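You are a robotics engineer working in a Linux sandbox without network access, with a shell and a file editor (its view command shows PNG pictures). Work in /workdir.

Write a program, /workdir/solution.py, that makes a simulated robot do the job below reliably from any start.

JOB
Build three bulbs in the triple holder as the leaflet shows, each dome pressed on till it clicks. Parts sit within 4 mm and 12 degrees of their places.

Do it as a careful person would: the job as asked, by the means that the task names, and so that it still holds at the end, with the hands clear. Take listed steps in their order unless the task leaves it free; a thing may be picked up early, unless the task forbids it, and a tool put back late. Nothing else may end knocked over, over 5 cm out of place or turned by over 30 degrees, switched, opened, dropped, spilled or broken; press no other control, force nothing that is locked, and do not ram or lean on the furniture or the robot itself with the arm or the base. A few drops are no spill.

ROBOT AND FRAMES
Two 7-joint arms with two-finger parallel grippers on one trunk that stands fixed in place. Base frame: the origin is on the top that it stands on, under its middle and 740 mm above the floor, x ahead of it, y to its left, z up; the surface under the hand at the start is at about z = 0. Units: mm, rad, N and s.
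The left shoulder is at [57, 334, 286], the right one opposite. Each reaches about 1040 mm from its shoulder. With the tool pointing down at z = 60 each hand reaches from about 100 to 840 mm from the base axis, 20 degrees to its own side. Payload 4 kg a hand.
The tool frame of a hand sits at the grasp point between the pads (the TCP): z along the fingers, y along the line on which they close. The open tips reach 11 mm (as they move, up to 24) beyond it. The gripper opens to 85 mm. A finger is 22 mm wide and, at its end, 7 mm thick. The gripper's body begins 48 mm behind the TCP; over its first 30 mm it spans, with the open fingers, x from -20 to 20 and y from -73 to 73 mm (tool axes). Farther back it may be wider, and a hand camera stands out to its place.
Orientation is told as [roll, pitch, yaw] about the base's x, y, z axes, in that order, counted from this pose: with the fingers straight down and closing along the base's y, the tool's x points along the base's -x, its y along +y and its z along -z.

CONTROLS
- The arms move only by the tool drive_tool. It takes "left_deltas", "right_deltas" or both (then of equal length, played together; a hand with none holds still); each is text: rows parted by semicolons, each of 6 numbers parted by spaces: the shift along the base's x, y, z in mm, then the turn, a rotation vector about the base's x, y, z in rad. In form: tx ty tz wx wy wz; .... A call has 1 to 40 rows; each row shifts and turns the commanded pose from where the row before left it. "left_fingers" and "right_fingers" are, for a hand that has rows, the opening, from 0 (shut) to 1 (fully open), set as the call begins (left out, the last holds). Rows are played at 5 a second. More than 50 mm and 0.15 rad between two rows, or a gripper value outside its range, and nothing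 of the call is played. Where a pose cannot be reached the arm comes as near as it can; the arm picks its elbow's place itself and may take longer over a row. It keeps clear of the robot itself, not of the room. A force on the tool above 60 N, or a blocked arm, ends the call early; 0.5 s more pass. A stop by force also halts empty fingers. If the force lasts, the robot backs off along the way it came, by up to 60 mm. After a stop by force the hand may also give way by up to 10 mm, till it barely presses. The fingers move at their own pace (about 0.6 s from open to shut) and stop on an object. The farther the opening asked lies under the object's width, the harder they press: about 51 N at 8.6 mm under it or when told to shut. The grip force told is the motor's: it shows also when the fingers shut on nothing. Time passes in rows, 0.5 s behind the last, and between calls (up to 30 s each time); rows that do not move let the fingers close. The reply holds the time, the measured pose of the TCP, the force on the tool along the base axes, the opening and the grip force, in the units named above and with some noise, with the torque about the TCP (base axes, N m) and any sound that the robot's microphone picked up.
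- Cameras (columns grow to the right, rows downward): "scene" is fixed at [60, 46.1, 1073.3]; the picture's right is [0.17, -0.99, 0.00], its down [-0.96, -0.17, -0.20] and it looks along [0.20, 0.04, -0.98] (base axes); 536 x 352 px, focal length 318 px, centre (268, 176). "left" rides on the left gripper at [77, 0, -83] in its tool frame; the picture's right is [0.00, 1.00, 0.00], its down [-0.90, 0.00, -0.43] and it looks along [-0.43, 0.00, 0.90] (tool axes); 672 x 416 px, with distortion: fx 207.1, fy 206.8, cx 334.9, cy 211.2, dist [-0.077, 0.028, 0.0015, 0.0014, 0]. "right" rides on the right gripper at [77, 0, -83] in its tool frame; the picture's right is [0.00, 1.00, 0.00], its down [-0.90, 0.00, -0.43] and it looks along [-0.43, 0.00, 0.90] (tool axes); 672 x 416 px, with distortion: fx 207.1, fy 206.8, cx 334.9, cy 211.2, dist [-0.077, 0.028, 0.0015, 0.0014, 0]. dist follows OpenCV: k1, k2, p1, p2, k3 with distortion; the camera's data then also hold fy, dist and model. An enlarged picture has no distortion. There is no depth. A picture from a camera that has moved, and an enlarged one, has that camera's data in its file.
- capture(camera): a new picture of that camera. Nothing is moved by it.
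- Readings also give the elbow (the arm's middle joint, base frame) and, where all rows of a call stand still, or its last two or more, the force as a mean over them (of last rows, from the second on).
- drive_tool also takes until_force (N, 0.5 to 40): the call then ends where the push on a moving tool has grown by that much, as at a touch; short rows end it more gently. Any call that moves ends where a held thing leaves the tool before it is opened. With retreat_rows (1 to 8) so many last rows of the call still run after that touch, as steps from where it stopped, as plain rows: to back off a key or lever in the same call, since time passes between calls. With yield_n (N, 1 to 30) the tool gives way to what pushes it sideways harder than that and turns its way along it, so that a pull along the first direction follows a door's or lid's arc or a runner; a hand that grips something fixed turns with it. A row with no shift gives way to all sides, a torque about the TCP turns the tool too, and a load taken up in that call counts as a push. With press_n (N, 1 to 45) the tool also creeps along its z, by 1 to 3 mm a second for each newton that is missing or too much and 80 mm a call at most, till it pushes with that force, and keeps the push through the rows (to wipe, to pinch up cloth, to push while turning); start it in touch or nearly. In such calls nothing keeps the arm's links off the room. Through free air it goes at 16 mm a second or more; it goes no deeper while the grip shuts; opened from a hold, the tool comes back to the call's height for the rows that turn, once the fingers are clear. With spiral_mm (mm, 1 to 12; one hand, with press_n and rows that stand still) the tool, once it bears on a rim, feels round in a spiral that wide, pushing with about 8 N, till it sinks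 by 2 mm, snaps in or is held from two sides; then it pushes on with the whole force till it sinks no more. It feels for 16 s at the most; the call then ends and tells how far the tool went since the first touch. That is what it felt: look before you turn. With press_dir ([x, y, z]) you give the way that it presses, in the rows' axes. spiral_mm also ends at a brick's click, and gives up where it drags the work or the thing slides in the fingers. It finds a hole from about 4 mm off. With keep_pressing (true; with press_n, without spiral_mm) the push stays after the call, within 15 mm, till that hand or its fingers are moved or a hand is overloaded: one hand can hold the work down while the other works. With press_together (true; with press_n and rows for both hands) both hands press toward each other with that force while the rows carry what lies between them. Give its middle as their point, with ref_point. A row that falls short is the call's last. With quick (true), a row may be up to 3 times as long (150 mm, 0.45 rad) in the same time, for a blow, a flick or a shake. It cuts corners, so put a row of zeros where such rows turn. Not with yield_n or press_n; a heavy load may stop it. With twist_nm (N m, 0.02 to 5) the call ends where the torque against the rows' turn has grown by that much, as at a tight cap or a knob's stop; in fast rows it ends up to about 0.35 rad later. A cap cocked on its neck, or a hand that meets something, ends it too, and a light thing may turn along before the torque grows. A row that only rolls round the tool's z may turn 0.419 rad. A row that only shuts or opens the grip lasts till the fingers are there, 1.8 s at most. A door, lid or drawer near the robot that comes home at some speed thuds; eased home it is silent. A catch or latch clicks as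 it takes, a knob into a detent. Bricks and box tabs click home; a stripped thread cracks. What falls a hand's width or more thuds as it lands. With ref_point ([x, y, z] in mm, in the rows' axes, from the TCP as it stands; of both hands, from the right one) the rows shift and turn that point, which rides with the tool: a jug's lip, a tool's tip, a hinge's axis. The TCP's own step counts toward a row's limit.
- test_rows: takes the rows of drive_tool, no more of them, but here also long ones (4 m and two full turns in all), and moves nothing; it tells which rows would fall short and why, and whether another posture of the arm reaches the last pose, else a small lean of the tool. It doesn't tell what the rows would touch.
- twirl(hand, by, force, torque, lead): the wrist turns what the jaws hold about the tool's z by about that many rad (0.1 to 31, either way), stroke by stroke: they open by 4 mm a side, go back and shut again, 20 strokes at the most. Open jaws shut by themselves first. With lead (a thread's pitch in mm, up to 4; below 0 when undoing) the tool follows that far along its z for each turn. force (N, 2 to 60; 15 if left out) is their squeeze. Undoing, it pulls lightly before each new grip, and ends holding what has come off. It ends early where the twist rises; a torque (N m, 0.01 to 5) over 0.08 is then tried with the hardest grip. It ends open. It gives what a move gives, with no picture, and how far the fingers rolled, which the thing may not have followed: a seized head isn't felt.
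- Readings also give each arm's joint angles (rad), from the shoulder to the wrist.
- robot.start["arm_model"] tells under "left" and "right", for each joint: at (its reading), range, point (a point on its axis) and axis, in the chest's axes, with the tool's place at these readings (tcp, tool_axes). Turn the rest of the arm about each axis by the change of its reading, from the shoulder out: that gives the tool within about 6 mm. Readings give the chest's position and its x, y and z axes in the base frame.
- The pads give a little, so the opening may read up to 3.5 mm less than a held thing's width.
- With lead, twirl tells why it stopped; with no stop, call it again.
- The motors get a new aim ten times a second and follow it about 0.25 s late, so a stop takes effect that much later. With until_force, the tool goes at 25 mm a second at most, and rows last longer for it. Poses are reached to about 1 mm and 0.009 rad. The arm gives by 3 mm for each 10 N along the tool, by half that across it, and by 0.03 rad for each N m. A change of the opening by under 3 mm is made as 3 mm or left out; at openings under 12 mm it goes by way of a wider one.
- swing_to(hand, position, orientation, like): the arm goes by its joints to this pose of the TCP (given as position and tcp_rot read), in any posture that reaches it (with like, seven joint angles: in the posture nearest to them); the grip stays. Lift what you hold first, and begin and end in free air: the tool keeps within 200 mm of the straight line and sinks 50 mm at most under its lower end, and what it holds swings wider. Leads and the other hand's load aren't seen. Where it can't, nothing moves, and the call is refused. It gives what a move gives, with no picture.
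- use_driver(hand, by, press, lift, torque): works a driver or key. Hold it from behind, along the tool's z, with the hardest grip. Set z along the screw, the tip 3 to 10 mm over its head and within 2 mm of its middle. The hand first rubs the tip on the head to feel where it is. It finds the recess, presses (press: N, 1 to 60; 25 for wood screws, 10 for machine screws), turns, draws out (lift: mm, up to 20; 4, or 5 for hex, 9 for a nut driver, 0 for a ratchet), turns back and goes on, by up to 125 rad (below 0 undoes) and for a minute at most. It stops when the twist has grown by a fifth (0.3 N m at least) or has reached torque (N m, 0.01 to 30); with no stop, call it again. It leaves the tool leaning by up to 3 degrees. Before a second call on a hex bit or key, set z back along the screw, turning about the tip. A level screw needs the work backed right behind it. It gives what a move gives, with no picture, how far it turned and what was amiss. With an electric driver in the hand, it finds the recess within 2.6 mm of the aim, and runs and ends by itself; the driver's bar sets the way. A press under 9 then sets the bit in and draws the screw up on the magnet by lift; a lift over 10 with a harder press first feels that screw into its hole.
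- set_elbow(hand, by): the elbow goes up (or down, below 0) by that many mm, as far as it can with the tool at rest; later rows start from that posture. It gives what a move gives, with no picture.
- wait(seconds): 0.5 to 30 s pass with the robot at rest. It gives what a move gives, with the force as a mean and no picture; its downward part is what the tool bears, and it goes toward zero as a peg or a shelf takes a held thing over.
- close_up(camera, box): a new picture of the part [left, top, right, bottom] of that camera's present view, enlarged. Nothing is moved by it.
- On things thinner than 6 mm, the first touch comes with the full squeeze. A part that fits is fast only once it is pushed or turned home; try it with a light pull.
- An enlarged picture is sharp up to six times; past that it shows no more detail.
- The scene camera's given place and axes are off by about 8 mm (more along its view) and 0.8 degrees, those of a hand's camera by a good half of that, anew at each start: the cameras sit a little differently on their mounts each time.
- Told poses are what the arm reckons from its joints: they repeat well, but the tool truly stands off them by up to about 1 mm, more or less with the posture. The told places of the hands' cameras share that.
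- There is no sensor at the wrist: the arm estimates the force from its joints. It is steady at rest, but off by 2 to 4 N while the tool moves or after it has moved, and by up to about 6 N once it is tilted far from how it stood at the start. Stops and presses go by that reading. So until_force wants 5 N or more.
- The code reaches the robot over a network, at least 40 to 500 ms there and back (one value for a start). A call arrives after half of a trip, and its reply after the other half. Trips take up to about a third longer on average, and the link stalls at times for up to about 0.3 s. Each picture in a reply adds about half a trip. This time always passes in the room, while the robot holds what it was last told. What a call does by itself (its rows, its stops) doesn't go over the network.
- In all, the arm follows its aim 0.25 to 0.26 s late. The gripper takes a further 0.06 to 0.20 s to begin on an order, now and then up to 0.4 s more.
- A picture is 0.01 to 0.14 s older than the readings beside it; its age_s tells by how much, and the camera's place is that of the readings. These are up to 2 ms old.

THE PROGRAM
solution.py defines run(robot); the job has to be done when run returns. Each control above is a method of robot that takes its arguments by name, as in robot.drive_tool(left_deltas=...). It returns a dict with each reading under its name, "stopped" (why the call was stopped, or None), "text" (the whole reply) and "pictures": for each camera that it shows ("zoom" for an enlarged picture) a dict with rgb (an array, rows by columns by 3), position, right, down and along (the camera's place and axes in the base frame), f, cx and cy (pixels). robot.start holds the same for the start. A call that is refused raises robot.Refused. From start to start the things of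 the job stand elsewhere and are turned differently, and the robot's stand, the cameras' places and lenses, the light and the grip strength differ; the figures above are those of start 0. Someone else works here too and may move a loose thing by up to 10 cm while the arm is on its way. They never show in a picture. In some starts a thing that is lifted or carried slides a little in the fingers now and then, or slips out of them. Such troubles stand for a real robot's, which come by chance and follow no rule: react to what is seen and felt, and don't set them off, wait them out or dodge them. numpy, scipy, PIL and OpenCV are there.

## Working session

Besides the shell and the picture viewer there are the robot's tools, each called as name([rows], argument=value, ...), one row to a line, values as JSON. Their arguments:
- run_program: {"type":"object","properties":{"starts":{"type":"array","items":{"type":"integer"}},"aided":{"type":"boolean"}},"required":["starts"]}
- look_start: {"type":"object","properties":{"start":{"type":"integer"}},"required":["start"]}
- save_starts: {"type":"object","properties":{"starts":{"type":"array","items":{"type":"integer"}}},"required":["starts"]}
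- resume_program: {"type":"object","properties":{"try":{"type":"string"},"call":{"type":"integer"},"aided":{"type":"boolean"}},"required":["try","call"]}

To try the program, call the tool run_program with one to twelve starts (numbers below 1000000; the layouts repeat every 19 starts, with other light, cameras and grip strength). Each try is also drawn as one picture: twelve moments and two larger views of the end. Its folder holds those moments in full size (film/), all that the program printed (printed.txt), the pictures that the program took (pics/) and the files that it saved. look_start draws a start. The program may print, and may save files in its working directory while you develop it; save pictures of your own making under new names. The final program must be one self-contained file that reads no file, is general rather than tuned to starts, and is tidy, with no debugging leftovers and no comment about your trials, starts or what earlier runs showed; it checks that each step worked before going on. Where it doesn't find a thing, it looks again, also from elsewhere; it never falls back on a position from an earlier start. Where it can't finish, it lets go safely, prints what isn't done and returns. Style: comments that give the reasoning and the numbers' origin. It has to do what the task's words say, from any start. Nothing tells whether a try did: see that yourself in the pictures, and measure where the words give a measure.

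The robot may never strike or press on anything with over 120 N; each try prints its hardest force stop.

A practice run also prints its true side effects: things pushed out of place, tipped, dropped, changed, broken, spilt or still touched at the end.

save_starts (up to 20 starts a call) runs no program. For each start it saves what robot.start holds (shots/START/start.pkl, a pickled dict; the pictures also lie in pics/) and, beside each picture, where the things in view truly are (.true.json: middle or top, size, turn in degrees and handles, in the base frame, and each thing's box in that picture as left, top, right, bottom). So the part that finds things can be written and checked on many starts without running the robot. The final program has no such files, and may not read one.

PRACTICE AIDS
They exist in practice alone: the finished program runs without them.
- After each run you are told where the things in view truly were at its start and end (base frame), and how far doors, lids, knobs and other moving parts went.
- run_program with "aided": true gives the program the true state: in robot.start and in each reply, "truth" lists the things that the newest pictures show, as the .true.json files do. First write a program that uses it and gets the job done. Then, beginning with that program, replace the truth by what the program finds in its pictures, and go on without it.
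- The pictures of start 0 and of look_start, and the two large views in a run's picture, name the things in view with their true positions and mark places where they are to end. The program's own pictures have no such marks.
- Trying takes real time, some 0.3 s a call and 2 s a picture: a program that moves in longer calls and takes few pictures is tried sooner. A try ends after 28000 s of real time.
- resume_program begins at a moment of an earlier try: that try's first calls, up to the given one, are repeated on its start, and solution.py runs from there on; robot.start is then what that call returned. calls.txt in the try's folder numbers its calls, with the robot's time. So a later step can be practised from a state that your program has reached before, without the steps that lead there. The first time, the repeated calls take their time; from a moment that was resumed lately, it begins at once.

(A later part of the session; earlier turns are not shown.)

View /workdir/tmp/a.png

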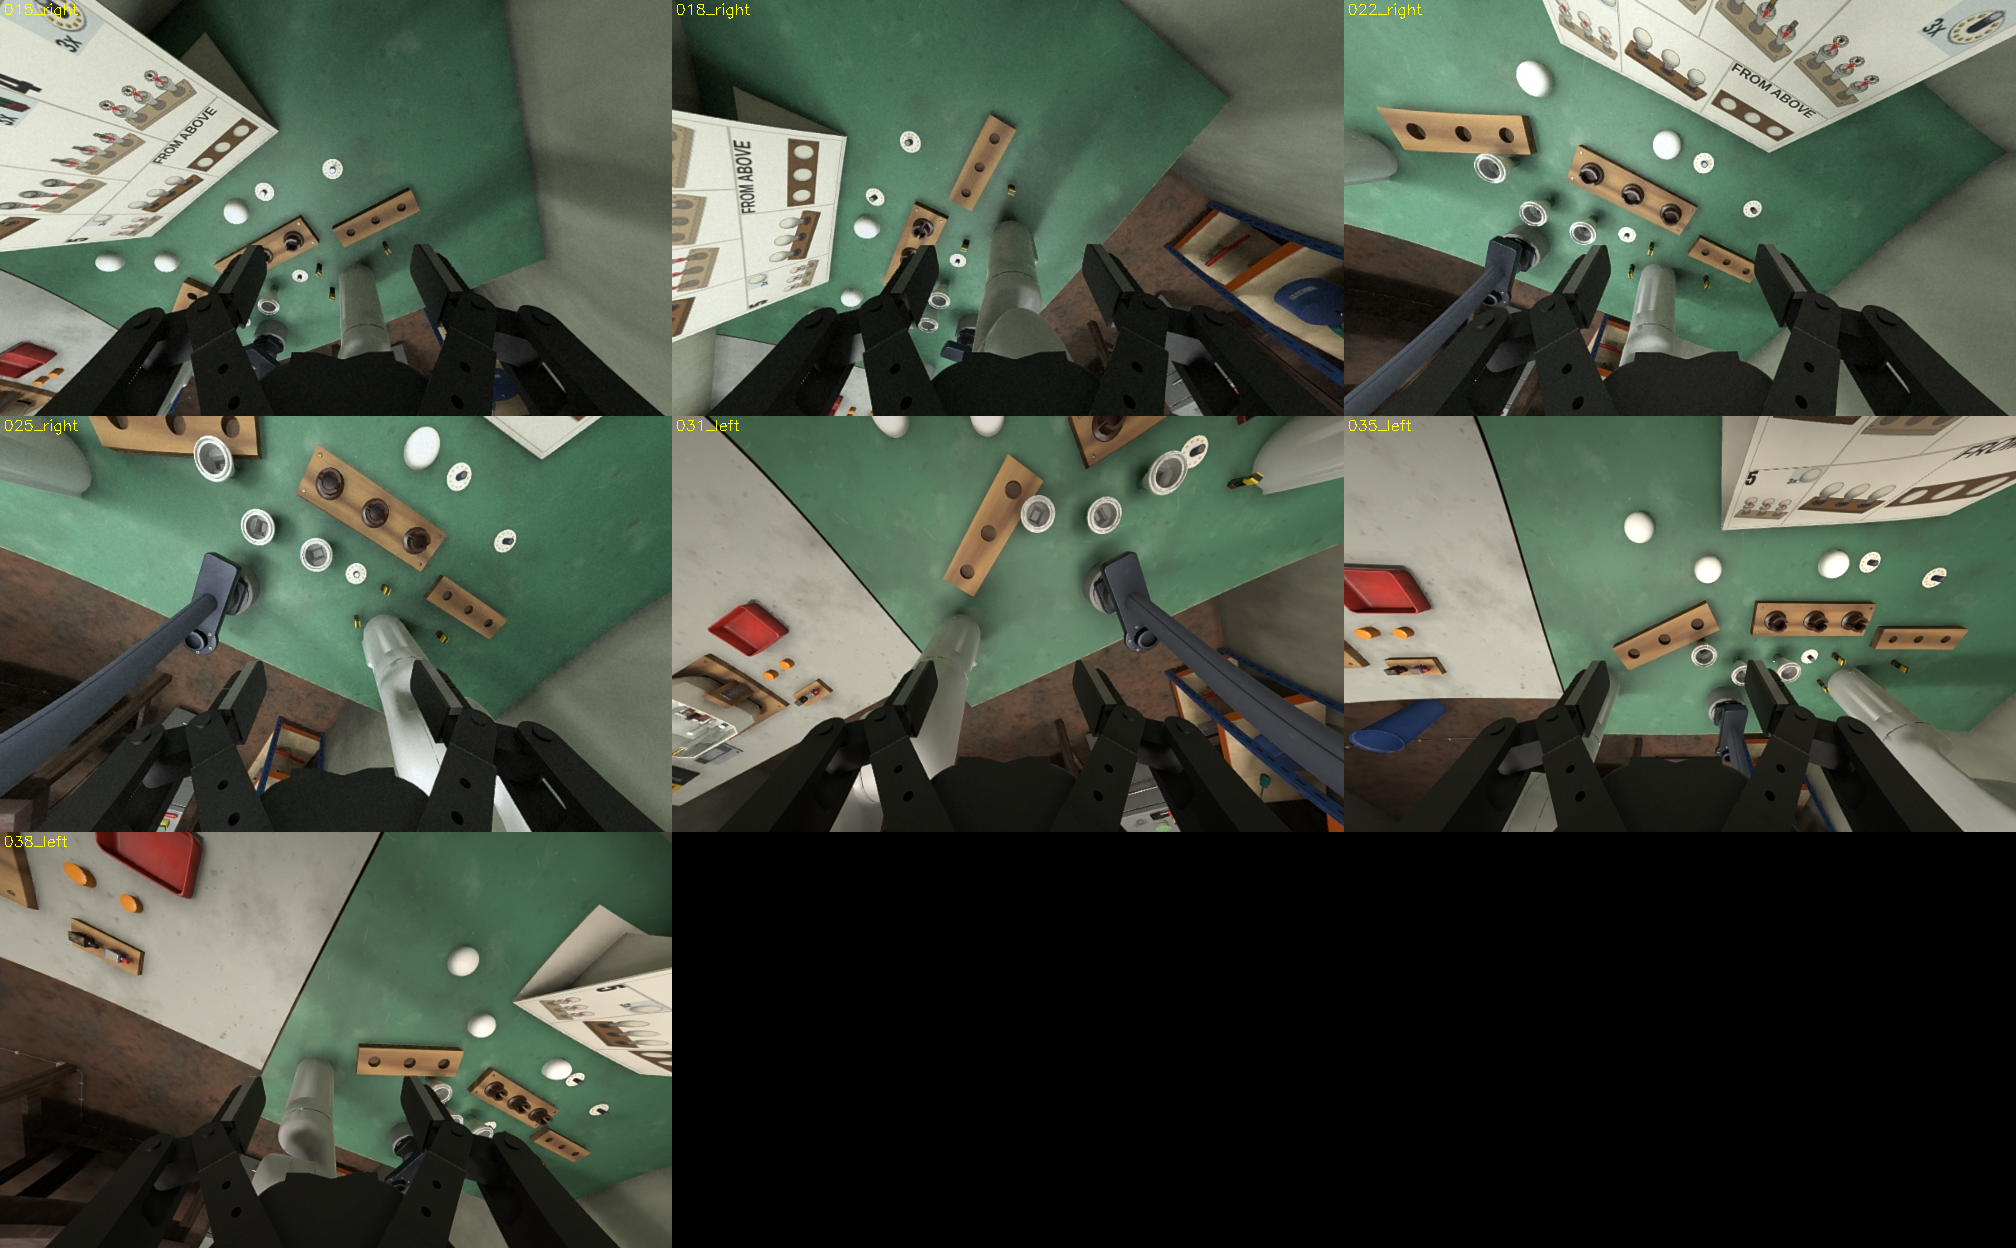

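run_program(starts=[10,11,12,13,14,16,17,18])

```text
start 10: the program ran to its end; ended at 65 s after 31 calls; force stops 0; side effects: none; picture: runs/014_start10/film.png
truly, at the start (base frame, mm): bulb housing middle [82.0, 194.0, 35.0], turned 109.0 degrees; lamp driver middle [483.0, -365.0, 19.0], turned 2.0 degrees; diode plate middle [202.0, -134.0, 8.0], turned -142.0 degrees; bulb housing middle [346.0, 157.0, 35.0], turned 96.0 degrees; lamp driver middle [208.0, -485.0, 19.0], turned -18.0 degrees; diode plate middle [379.0, -453.0, 8.0], turned 53.0 degrees; bulb housing middle [233.0, 36.0, 35.0], turned -179.0 degrees; lamp driver middle [375.0, -295.0, 19.0], turned 60.0 degrees; diode plate middle [415.0, -204.0, 8.0], turned 152.0 degrees; bulb dome middle [509.0, 173.0, 16.0], turned 56.0 degrees; bulb dome middle [445.0, -2.0, 16.0], turned 179.0 degrees; bulb dome middle [362.0, 444.0, 16.0], turned -6.0 degrees; leaflet middle [603.0, -150.0, 133.0], turned -90.0 degrees; housing board middle [260.0, 220.0, 11.0], turned -90.0 degrees; driver board block middle [250.0, -350.0, 9.0], turned -90.0 degrees
truly, at the end (base frame, mm): bulb housing middle [82.0, 194.0, 35.0], turned 109.0 degrees; lamp driver middle [483.0, -365.0, 19.0], turned 2.0 degrees; diode plate middle [202.0, -134.0, 8.0], turned -142.0 degrees; bulb housing middle [346.0, 157.0, 35.0], turned 96.0 degrees; lamp driver middle [208.0, -485.0, 19.0], turned -18.0 degrees; diode plate middle [379.0, -453.0, 8.0], turned 53.0 degrees; bulb housing middle [233.0, 36.0, 35.0], turned -179.0 degrees; lamp driver middle [375.0, -295.0, 19.0], turned 60.0 degrees; diode plate middle [415.0, -204.0, 8.0], turned 152.0 degrees; bulb dome middle [509.0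, 173.0, 16.0], turned 56.0 degrees; bulb dome middle [445.0, -2.0, 16.0], turned 179.0 degrees; bulb dome middle [362.0, 444.0, 16.0], turned -6.0 degrees; housing board middle [260.0, 220.0, 11.0], turned -90.0 degrees; driver board block middle [250.0, -350.0, 9.0], turned -90.0 degrees

start 11: the program ran to its end; ended at 58 s after 31 calls; force stops 0; side effects: none; picture: runs/014_start11/film.png
truly, at the start (base frame, mm): bulb housing middle [461.0, 68.0, 35.0], turned 45.0 degrees; lamp driver middle [132.0, -217.0, 19.0], turned 21.0 degrees; diode plate middle [233.0, -109.0, 8.0], turned 174.0 degrees; bulb housing middle [96.0, 108.0, 35.0], turned 42.0 degrees; lamp driver middle [90.0, -139.0, 19.0], turned -95.0 degrees; diode plate middle [416.0, -230.0, 8.0], turned -16.0 degrees; bulb housing middle [197.0, -30.0, 35.0], turned -25.0 degrees; lamp driver middle [110.0, -92.0, 19.0], turned -6.0 degrees; diode plate middle [448.0, -101.0, 8.0], turned -95.0 degrees; bulb dome middle [355.0, 405.0, 16.0], turned 0.0 degrees; bulb dome middle [245.0, 524.0, 16.0], turned 157.0 degrees; bulb dome middle [533.0, 353.0, 16.0], turned -177.0 degrees; leaflet middle [623.0, 17.0, 133.0], turned -89.0 degrees; housing board middle [260.0, 320.0, 11.0], turned -90.0 degrees; driver board block middle [250.0, -250.0, 9.0], turned -90.0 degrees
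truly, at the end (base frame, mm): bulb housing middle [461.0, 68.0, 35.0], turned 45.0 degrees; lamp driver middle [132.0, -217.0, 19.0], turned 21.0 degrees; diode plate middle [233.0, -109.0, 8.0], turned 174.0 degrees; bulb housing middle [96.0, 108.0, 35.0], turned 42.0 degrees; lamp driver middle [90.0, -139.0, 19.0], turned -95.0 degrees; diode plate middle [416.0, -230.0, 8.0], turned -16.0 degrees; bulb housing middle [197.0, -30.0, 35.0], turned -25.0 degrees; lamp driver middle [110.0, -92.0, 19.0], turned -6.0 degrees; diode plate middle [448.0, -101.0, 8.0], turned -95.0 degrees; bulb dome middle [355.0, 405.0, 16.0], turned 0.0 degrees; bulb dome middle [245.0, 524.0, 16.0], turned 157.0 degrees; bulb dome middle [533.0, 353.0, 16.0], turned -177.0 degrees; housing board middle [260.0, 320.0, 11.0], turned -90.0 degrees; driver board block middle [250.0, -250.0, 9.0], turned -90.0 degrees

start 12: the program ran to its end; ended at 57 s after 31 calls; force stops 0; side effects: none; picture: runs/014_start12/film.png
truly, at the start (base frame, mm): bulb housing middle [175.0, -48.0, 35.0], turned -160.0 degrees; lamp driver middle [220.0, -286.0, 19.0], turned 141.0 degrees; diode plate middle [431.0, -377.0, 8.0], turned -2.0 degrees; bulb housing middle [311.0, 193.0, 35.0], turned 71.0 degrees; lamp driver middle [367.0, -404.0, 19.0], turned -23.0 degrees; diode plate middle [96.0, -167.0, 8.0], turned 38.0 degrees; bulb housing middle [404.0, -228.0, 35.0], turned 6.0 degrees; lamp driver middle [454.0, -469.0, 19.0], turned 142.0 degrees; diode plate middle [331.0, -546.0, 8.0], turned 124.0 degrees; bulb dome middle [400.0, -125.0, 16.0], turned 4.0 degrees; bulb dome middle [509.0, 61.0, 16.0], turned 96.0 degrees; bulb dome middle [515.0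, 216.0, 16.0], turned 55.0 degrees; leaflet middle [587.0, -282.0, 133.0], turned -88.0 degrees; housing board middle [275.0, 140.0, 11.0], turned -69.0 degrees; driver board block middle [250.0, -450.0, 9.0], turned -90.0 degrees
truly, at the end (base frame, mm): bulb housing middle [175.0, -48.0, 35.0], turned -160.0 degrees; lamp driver middle [220.0, -286.0, 19.0], turned 141.0 degrees; diode plate middle [431.0, -377.0, 8.0], turned -2.0 degrees; bulb housing middle [311.0, 193.0, 35.0], turned 71.0 degrees; lamp driver middle [367.0, -404.0, 19.0], turned -23.0 degrees; diode plate middle [96.0, -167.0, 8.0], turned 38.0 degrees; bulb housing middle [404.0, -228.0, 35.0], turned 6.0 degrees; lamp driver middle [454.0, -469.0, 19.0], turned 142.0 degrees; diode plate middle [331.0, -546.0, 8.0], turned 124.0 degrees; bulb dome middle [400.0, -125.0, 16.0], turned 4.0 degrees; bulb dome middle [509.0, 61.0, 16.0], turned 96.0 degrees; bulb dome middle [515.0, 216.0, 16.0], turned 55.0 degrees; housing board middle [275.0, 140.0, 11.0], turned -69.0 degrees; driver board block middle [250.0, -450.0, 9.0], turned -90.0 degrees

start 13: the program ran to its end; ended at 58 s after 31 calls; force stops 0; side effects: none; picture: runs/014_start13/film.png
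truly, at the start (base frame, mm): bulb housing middle [454.0, 59.0, 35.0], turned -58.0 degrees; lamp driver middle [377.0, -226.0, 19.0], turned -164.0 degrees; diode plate middle [393.0, -145.0, 8.0], turned -159.0 degrees; bulb housing middle [160.0, -19.0, 35.0], turned 135.0 degrees; lamp driver middle [377.0, -285.0, 19.0], turned 157.0 degrees; diode plate middle [366.0, -531.0, 8.0], turned -52.0 degrees; bulb housing middle [175.0, 214.0, 35.0], turned -25.0 degrees; lamp driver middle [373.0, -464.0, 19.0], turned 143.0 degrees; diode plate middle [179.0, -383.0, 8.0], turned -101.0 degrees; bulb dome middle [139.0, -175.0, 16.0], turned -163.0 degrees; bulb dome middle [567.0, 119.0, 16.0], turned 75.0 degrees; bulb dome middle [348.0, 150.0, 16.0], turned 173.0 degrees; leaflet middle [577.0, -224.0, 133.0], turned -85.0 degrees; housing board middle [260.0, 120.0, 11.0], turned -90.0 degrees; driver board block middle [250.0, -450.0, 9.0], turned -90.0 degrees
truly, at the end (base frame, mm): bulb housing middle [454.0, 59.0, 35.0], turned -58.0 degrees; lamp driver middle [377.0, -226.0, 19.0], turned -164.0 degrees; diode plate middle [393.0, -145.0, 8.0], turned -159.0 degrees; bulb housing middle [160.0, -19.0, 35.0], turned 135.0 degrees; lamp driver middle [377.0, -285.0, 19.0], turned 157.0 degrees; diode plate middle [366.0, -531.0, 8.0], turned -52.0 degrees; bulb housing middle [175.0, 214.0, 35.0], turned -25.0 degrees; lamp driver middle [373.0, -464.0, 19.0], turned 143.0 degrees; diode plate middle [179.0, -383.0, 8.0], turned -101.0 degrees; bulb dome middle [139.0, -175.0, 16.0], turned -163.0 degrees; bulb dome middle [567.0, 119.0, 16.0], turned 75.0 degrees; bulb dome middle [348.0, 150.0, 16.0], turned 173.0 degrees; housing board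 middle [260.0, 120.0, 11.0], turned -90.0 degrees; driver board block middle [250.0, -450.0, 9.0], turned -90.0 degrees

start 14: the program ran to its end; ended at 61 s after 31 calls; force stops 0; side effects: none; picture: runs/014_start14/film.png
truly, at the start (base frame, mm): bulb housing middle [70.0, 99.0, 35.0], turned 46.0 degrees; lamp driver middle [188.0, -351.0, 19.0], turned -140.0 degrees; diode plate middle [395.0, -304.0, 8.0], turned -15.0 degrees; bulb housing middle [181.0, -129.0, 35.0], turned 149.0 degrees; lamp driver middle [356.0, -452.0, 19.0], turned -46.0 degrees; diode plate middle [397.0, -186.0, 8.0], turned -93.0 degrees; bulb housing middle [411.0, -105.0, 35.0], turned -148.0 degrees; lamp driver middle [349.0, -510.0, 19.0], turned 76.0 degrees; diode plate middle [360.0, -394.0, 8.0], turned 78.0 degrees; bulb dome middle [377.0, 178.0, 16.0], turned 46.0 degrees; bulb dome middle [432.0, -15.0, 16.0], turned -160.0 degrees; bulb dome middle [105.0, -26.0, 16.0], turned 175.0 degrees; leaflet middle [616.0, -174.0, 133.0], turned -93.0 degrees; housing board middle [260.0, 120.0, 11.0], turned -90.0 degrees; driver board block middle [250.0, -450.0, 9.0], turned -90.0 degrees
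truly, at the end (base frame, mm): bulb housing middle [70.0, 99.0, 35.0], turned 46.0 degrees; lamp driver middle [188.0, -351.0, 19.0], turned -140.0 degrees; diode plate middle [395.0, -304.0, 8.0], turned -15.0 degrees; bulb housing middle [181.0, -129.0, 35.0], turned 149.0 degrees; lamp driver middle [356.0, -452.0, 19.0], turned -46.0 degrees; diode plate middle [397.0, -186.0, 8.0], turned -93.0 degrees; bulb housing middle [411.0, -105.0, 35.0], turned -148.0 degrees; lamp driver middle [349.0, -510.0, 19.0], turned 76.0 degrees; diode plate middle [360.0, -394.0, 8.0], turned 78.0 degrees; bulb dome middle [377.0, 178.0, 16.0], turned 46.0 degrees; bulb dome middle [432.0, -15.0, 16.0], turned -160.0 degrees; bulb dome middle [105.0, -26.0, 16.0], turned 175.0 degrees; housing board middle [260.0, 120.0, 11.0], turned -90.0 degrees; driver board block middle [250.0, -450.0, 9.0], turned -90.0 degrees

start 16: the program ran to its end; ended at 64 s after 31 calls; force stops 0; side effects: none; picture: runs/014_start16/film.png
truly, at the start (base frame, mm): bulb housing middle [174.0, 264.0, 35.0], turned 69.0 degrees; lamp driver middle [89.0, -603.0, 19.0], turned 39.0 degrees; diode plate middle [270.0, -552.0, 8.0], turned -164.0 degrees; bulb housing middle [324.0, -35.0, 35.0], turned -17.0 degrees; lamp driver middle [272.0, -453.0, 19.0], turned 44.0 degrees; diode plate middle [328.0, -477.0, 8.0], turned -171.0 degrees; bulb housing middle [22.0, -152.0, 35.0], turned -121.0 degrees; lamp driver middle [350.0, -331.0, 19.0], turned 41.0 degrees; diode plate middle [380.0, -645.0, 8.0], turned -5.0 degrees; bulb dome middle [383.0, 59.0, 16.0], turned 153.0 degrees; bulb dome middle [282.0, 292.0, 16.0], turned 146.0 degrees; bulb dome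 middle [304.0, 192.0, 16.0], turned 86.0 degrees; leaflet middle [573.0, -227.0, 133.0], turned -90.0 degrees; housing board middle [210.0, 70.0, 11.0], turned -90.0 degrees
truly, at the end (base frame, mm): bulb housing middle [174.0, 264.0, 35.0], turned 69.0 degrees; lamp driver middle [89.0, -603.0, 19.0], turned 39.0 degrees; diode plate middle [270.0, -552.0, 8.0], turned -164.0 degrees; bulb housing middle [324.0, -35.0, 35.0], turned -17.0 degrees; lamp driver middle [272.0, -453.0, 19.0], turned 44.0 degrees; diode plate middle [328.0, -477.0, 8.0], turned -171.0 degrees; bulb housing middle [22.0, -152.0, 35.0], turned -121.0 degrees; lamp driver middle [350.0, -331.0, 19.0], turned 41.0 degrees; diode plate middle [380.0, -645.0, 8.0], turned -5.0 degrees; bulb dome middle [383.0, 59.0, 16.0], turned 153.0 degrees; bulb dome middle [282.0, 292.0, 16.0], turned 146.0 degrees; bulb dome middle [304.0, 192.0, 16.0], turned 86.0 degrees; driver board block middle [200.0, -500.0, 9.0], turned -90.0 degrees

start 17: the program ran to its end; ended at 57 s after 31 calls; force stops 0; side effects: none; picture: runs/014_start17/film.png
truly, at the start (base frame, mm): bulb housing middle [36.0, 201.0, 35.0], turned 115.0 degrees; lamp driver middle [322.0, -222.0, 19.0], turned -77.0 degrees; diode plate middle [19.0, -221.0, 8.0], turned -104.0 degrees; bulb housing middle [370.0, 158.0, 35.0], turned 13.0 degrees; lamp driver middle [344.0, -172.0, 19.0], turned -153.0 degrees; diode plate middle [391.0, -459.0, 8.0], turned 9.0 degrees; bulb housing middle [170.0, -198.0, 35.0], turned -65.0 degrees; lamp driver middle [297.0, -402.0, 19.0], turned 166.0 degrees; bulb dome middle [111.0, -5.0, 16.0], turned 178.0 degrees; bulb dome middle [130.0,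 -84.0, 16.0], turned -91.0 degrees; bulb dome middle [346.0, 17.0, 16.0], turned -126.0 degrees; leaflet middle [505.0, -174.0, 133.0], turned -90.0 degrees; housing board middle [210.0, 170.0, 11.0], turned -90.0 degrees; driver board block middle [200.0, -400.0, 9.0], turned -90.0 degrees
truly, at the end (base frame, mm): bulb housing middle [36.0, 201.0, 35.0], turned 115.0 degrees; lamp driver middle [322.0, -222.0, 19.0], turned -77.0 degrees; diode plate middle [19.0, -221.0, 8.0], turned -104.0 degrees; bulb housing middle [370.0, 158.0, 35.0], turned 13.0 degrees; lamp driver middle [344.0, -172.0, 19.0], turned -153.0 degrees; diode plate middle [391.0, -459.0, 8.0], turned 9.0 degrees; bulb housing middle [170.0, -198.0, 35.0], turned -65.0 degrees; lamp driver middle [297.0, -402.0, 19.0], turned 166.0 degrees; diode plate middle [126.0, -470.0, 8.0], turned 156.0 degrees; bulb dome middle [111.0, -5.0, 16.0], turned 178.0 degrees; bulb dome middle [130.0, -84.0, 16.0], turned -91.0 degrees; bulb dome middle [346.0, 17.0, 16.0], turned -126.0 degrees; housing board middle [210.0, 170.0, 11.0], turned -90.0 degrees; driver board block middle [200.0, -400.0, 9.0], turned -90.0 degrees

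start 18: the program ran to its end; ended at 57 s after 31 calls; force stops 0; side effects: none; picture: runs/014_start18/film.png
truly, at the start (base frame, mm): bulb housing middle [384.0, 224.0, 35.0], turned 95.0 degrees; lamp driver middle [389.0, -311.0, 19.0], turned -102.0 degrees; diode plate middle [94.0, -153.0, 8.0], turned -90.0 degrees; bulb housing middle [204.0, 365.0, 35.0], turned -11.0 degrees; lamp driver middle [347.0, -447.0, 19.0], turned 58.0 degrees; diode plate middle [329.0, -393.0, 8.0], turned 48.0 degrees; bulb housing middle [112.0, 77.0, 35.0], turned -19.0 degrees; lamp driver middle [270.0, -303.0, 19.0], turned -29.0 degrees; diode plate middle [171.0, -584.0, 8.0], turned 27.0 degrees; bulb dome middle [384.0, -53.0, 16.0], turned -148.0 degrees; bulb dome middle [368.0, 95.0, 16.0], turned -162.0 degrees; bulb dome middle [87.0, -73.0, 16.0], turned -151.0 degrees; leaflet middle [570.0, -101.0, 133.0], turned -88.0 degrees; housing board middle [210.0, 170.0, 11.0], turned -90.0 degrees
truly, at the end (base frame, mm): bulb housing middle [384.0, 224.0, 35.0], turned 95.0 degrees; lamp driver middle [389.0, -311.0, 19.0], turned -102.0 degrees; diode plate middle [94.0, -153.0, 8.0], turned -90.0 degrees; bulb housing middle [204.0, 365.0, 35.0], turned -11.0 degrees; lamp driver middle [347.0, -447.0, 19.0], turned 58.0 degrees; diode plate middle [329.0, -393.0, 8.0], turned 48.0 degrees; bulb housing middle [112.0, 77.0, 35.0], turned -19.0 degrees; lamp driver middle [270.0, -303.0, 19.0], turned -29.0 degrees; diode plate middle [171.0, -584.0, 8.0], turned 27.0 degrees; bulb dome middle [384.0, -53.0, 16.0], turned -148.0 degrees; bulb dome middle [368.0, 95.0, 16.0], turned -162.0 degrees; bulb dome middle [87.0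, -73.0, 16.0], turned -151.0 degrees; housing board middle [210.0, 170.0, 11.0], turned -90.0 degrees; driver board block middle [200.0, -400.0, 9.0], turned -90.0 degrees
```

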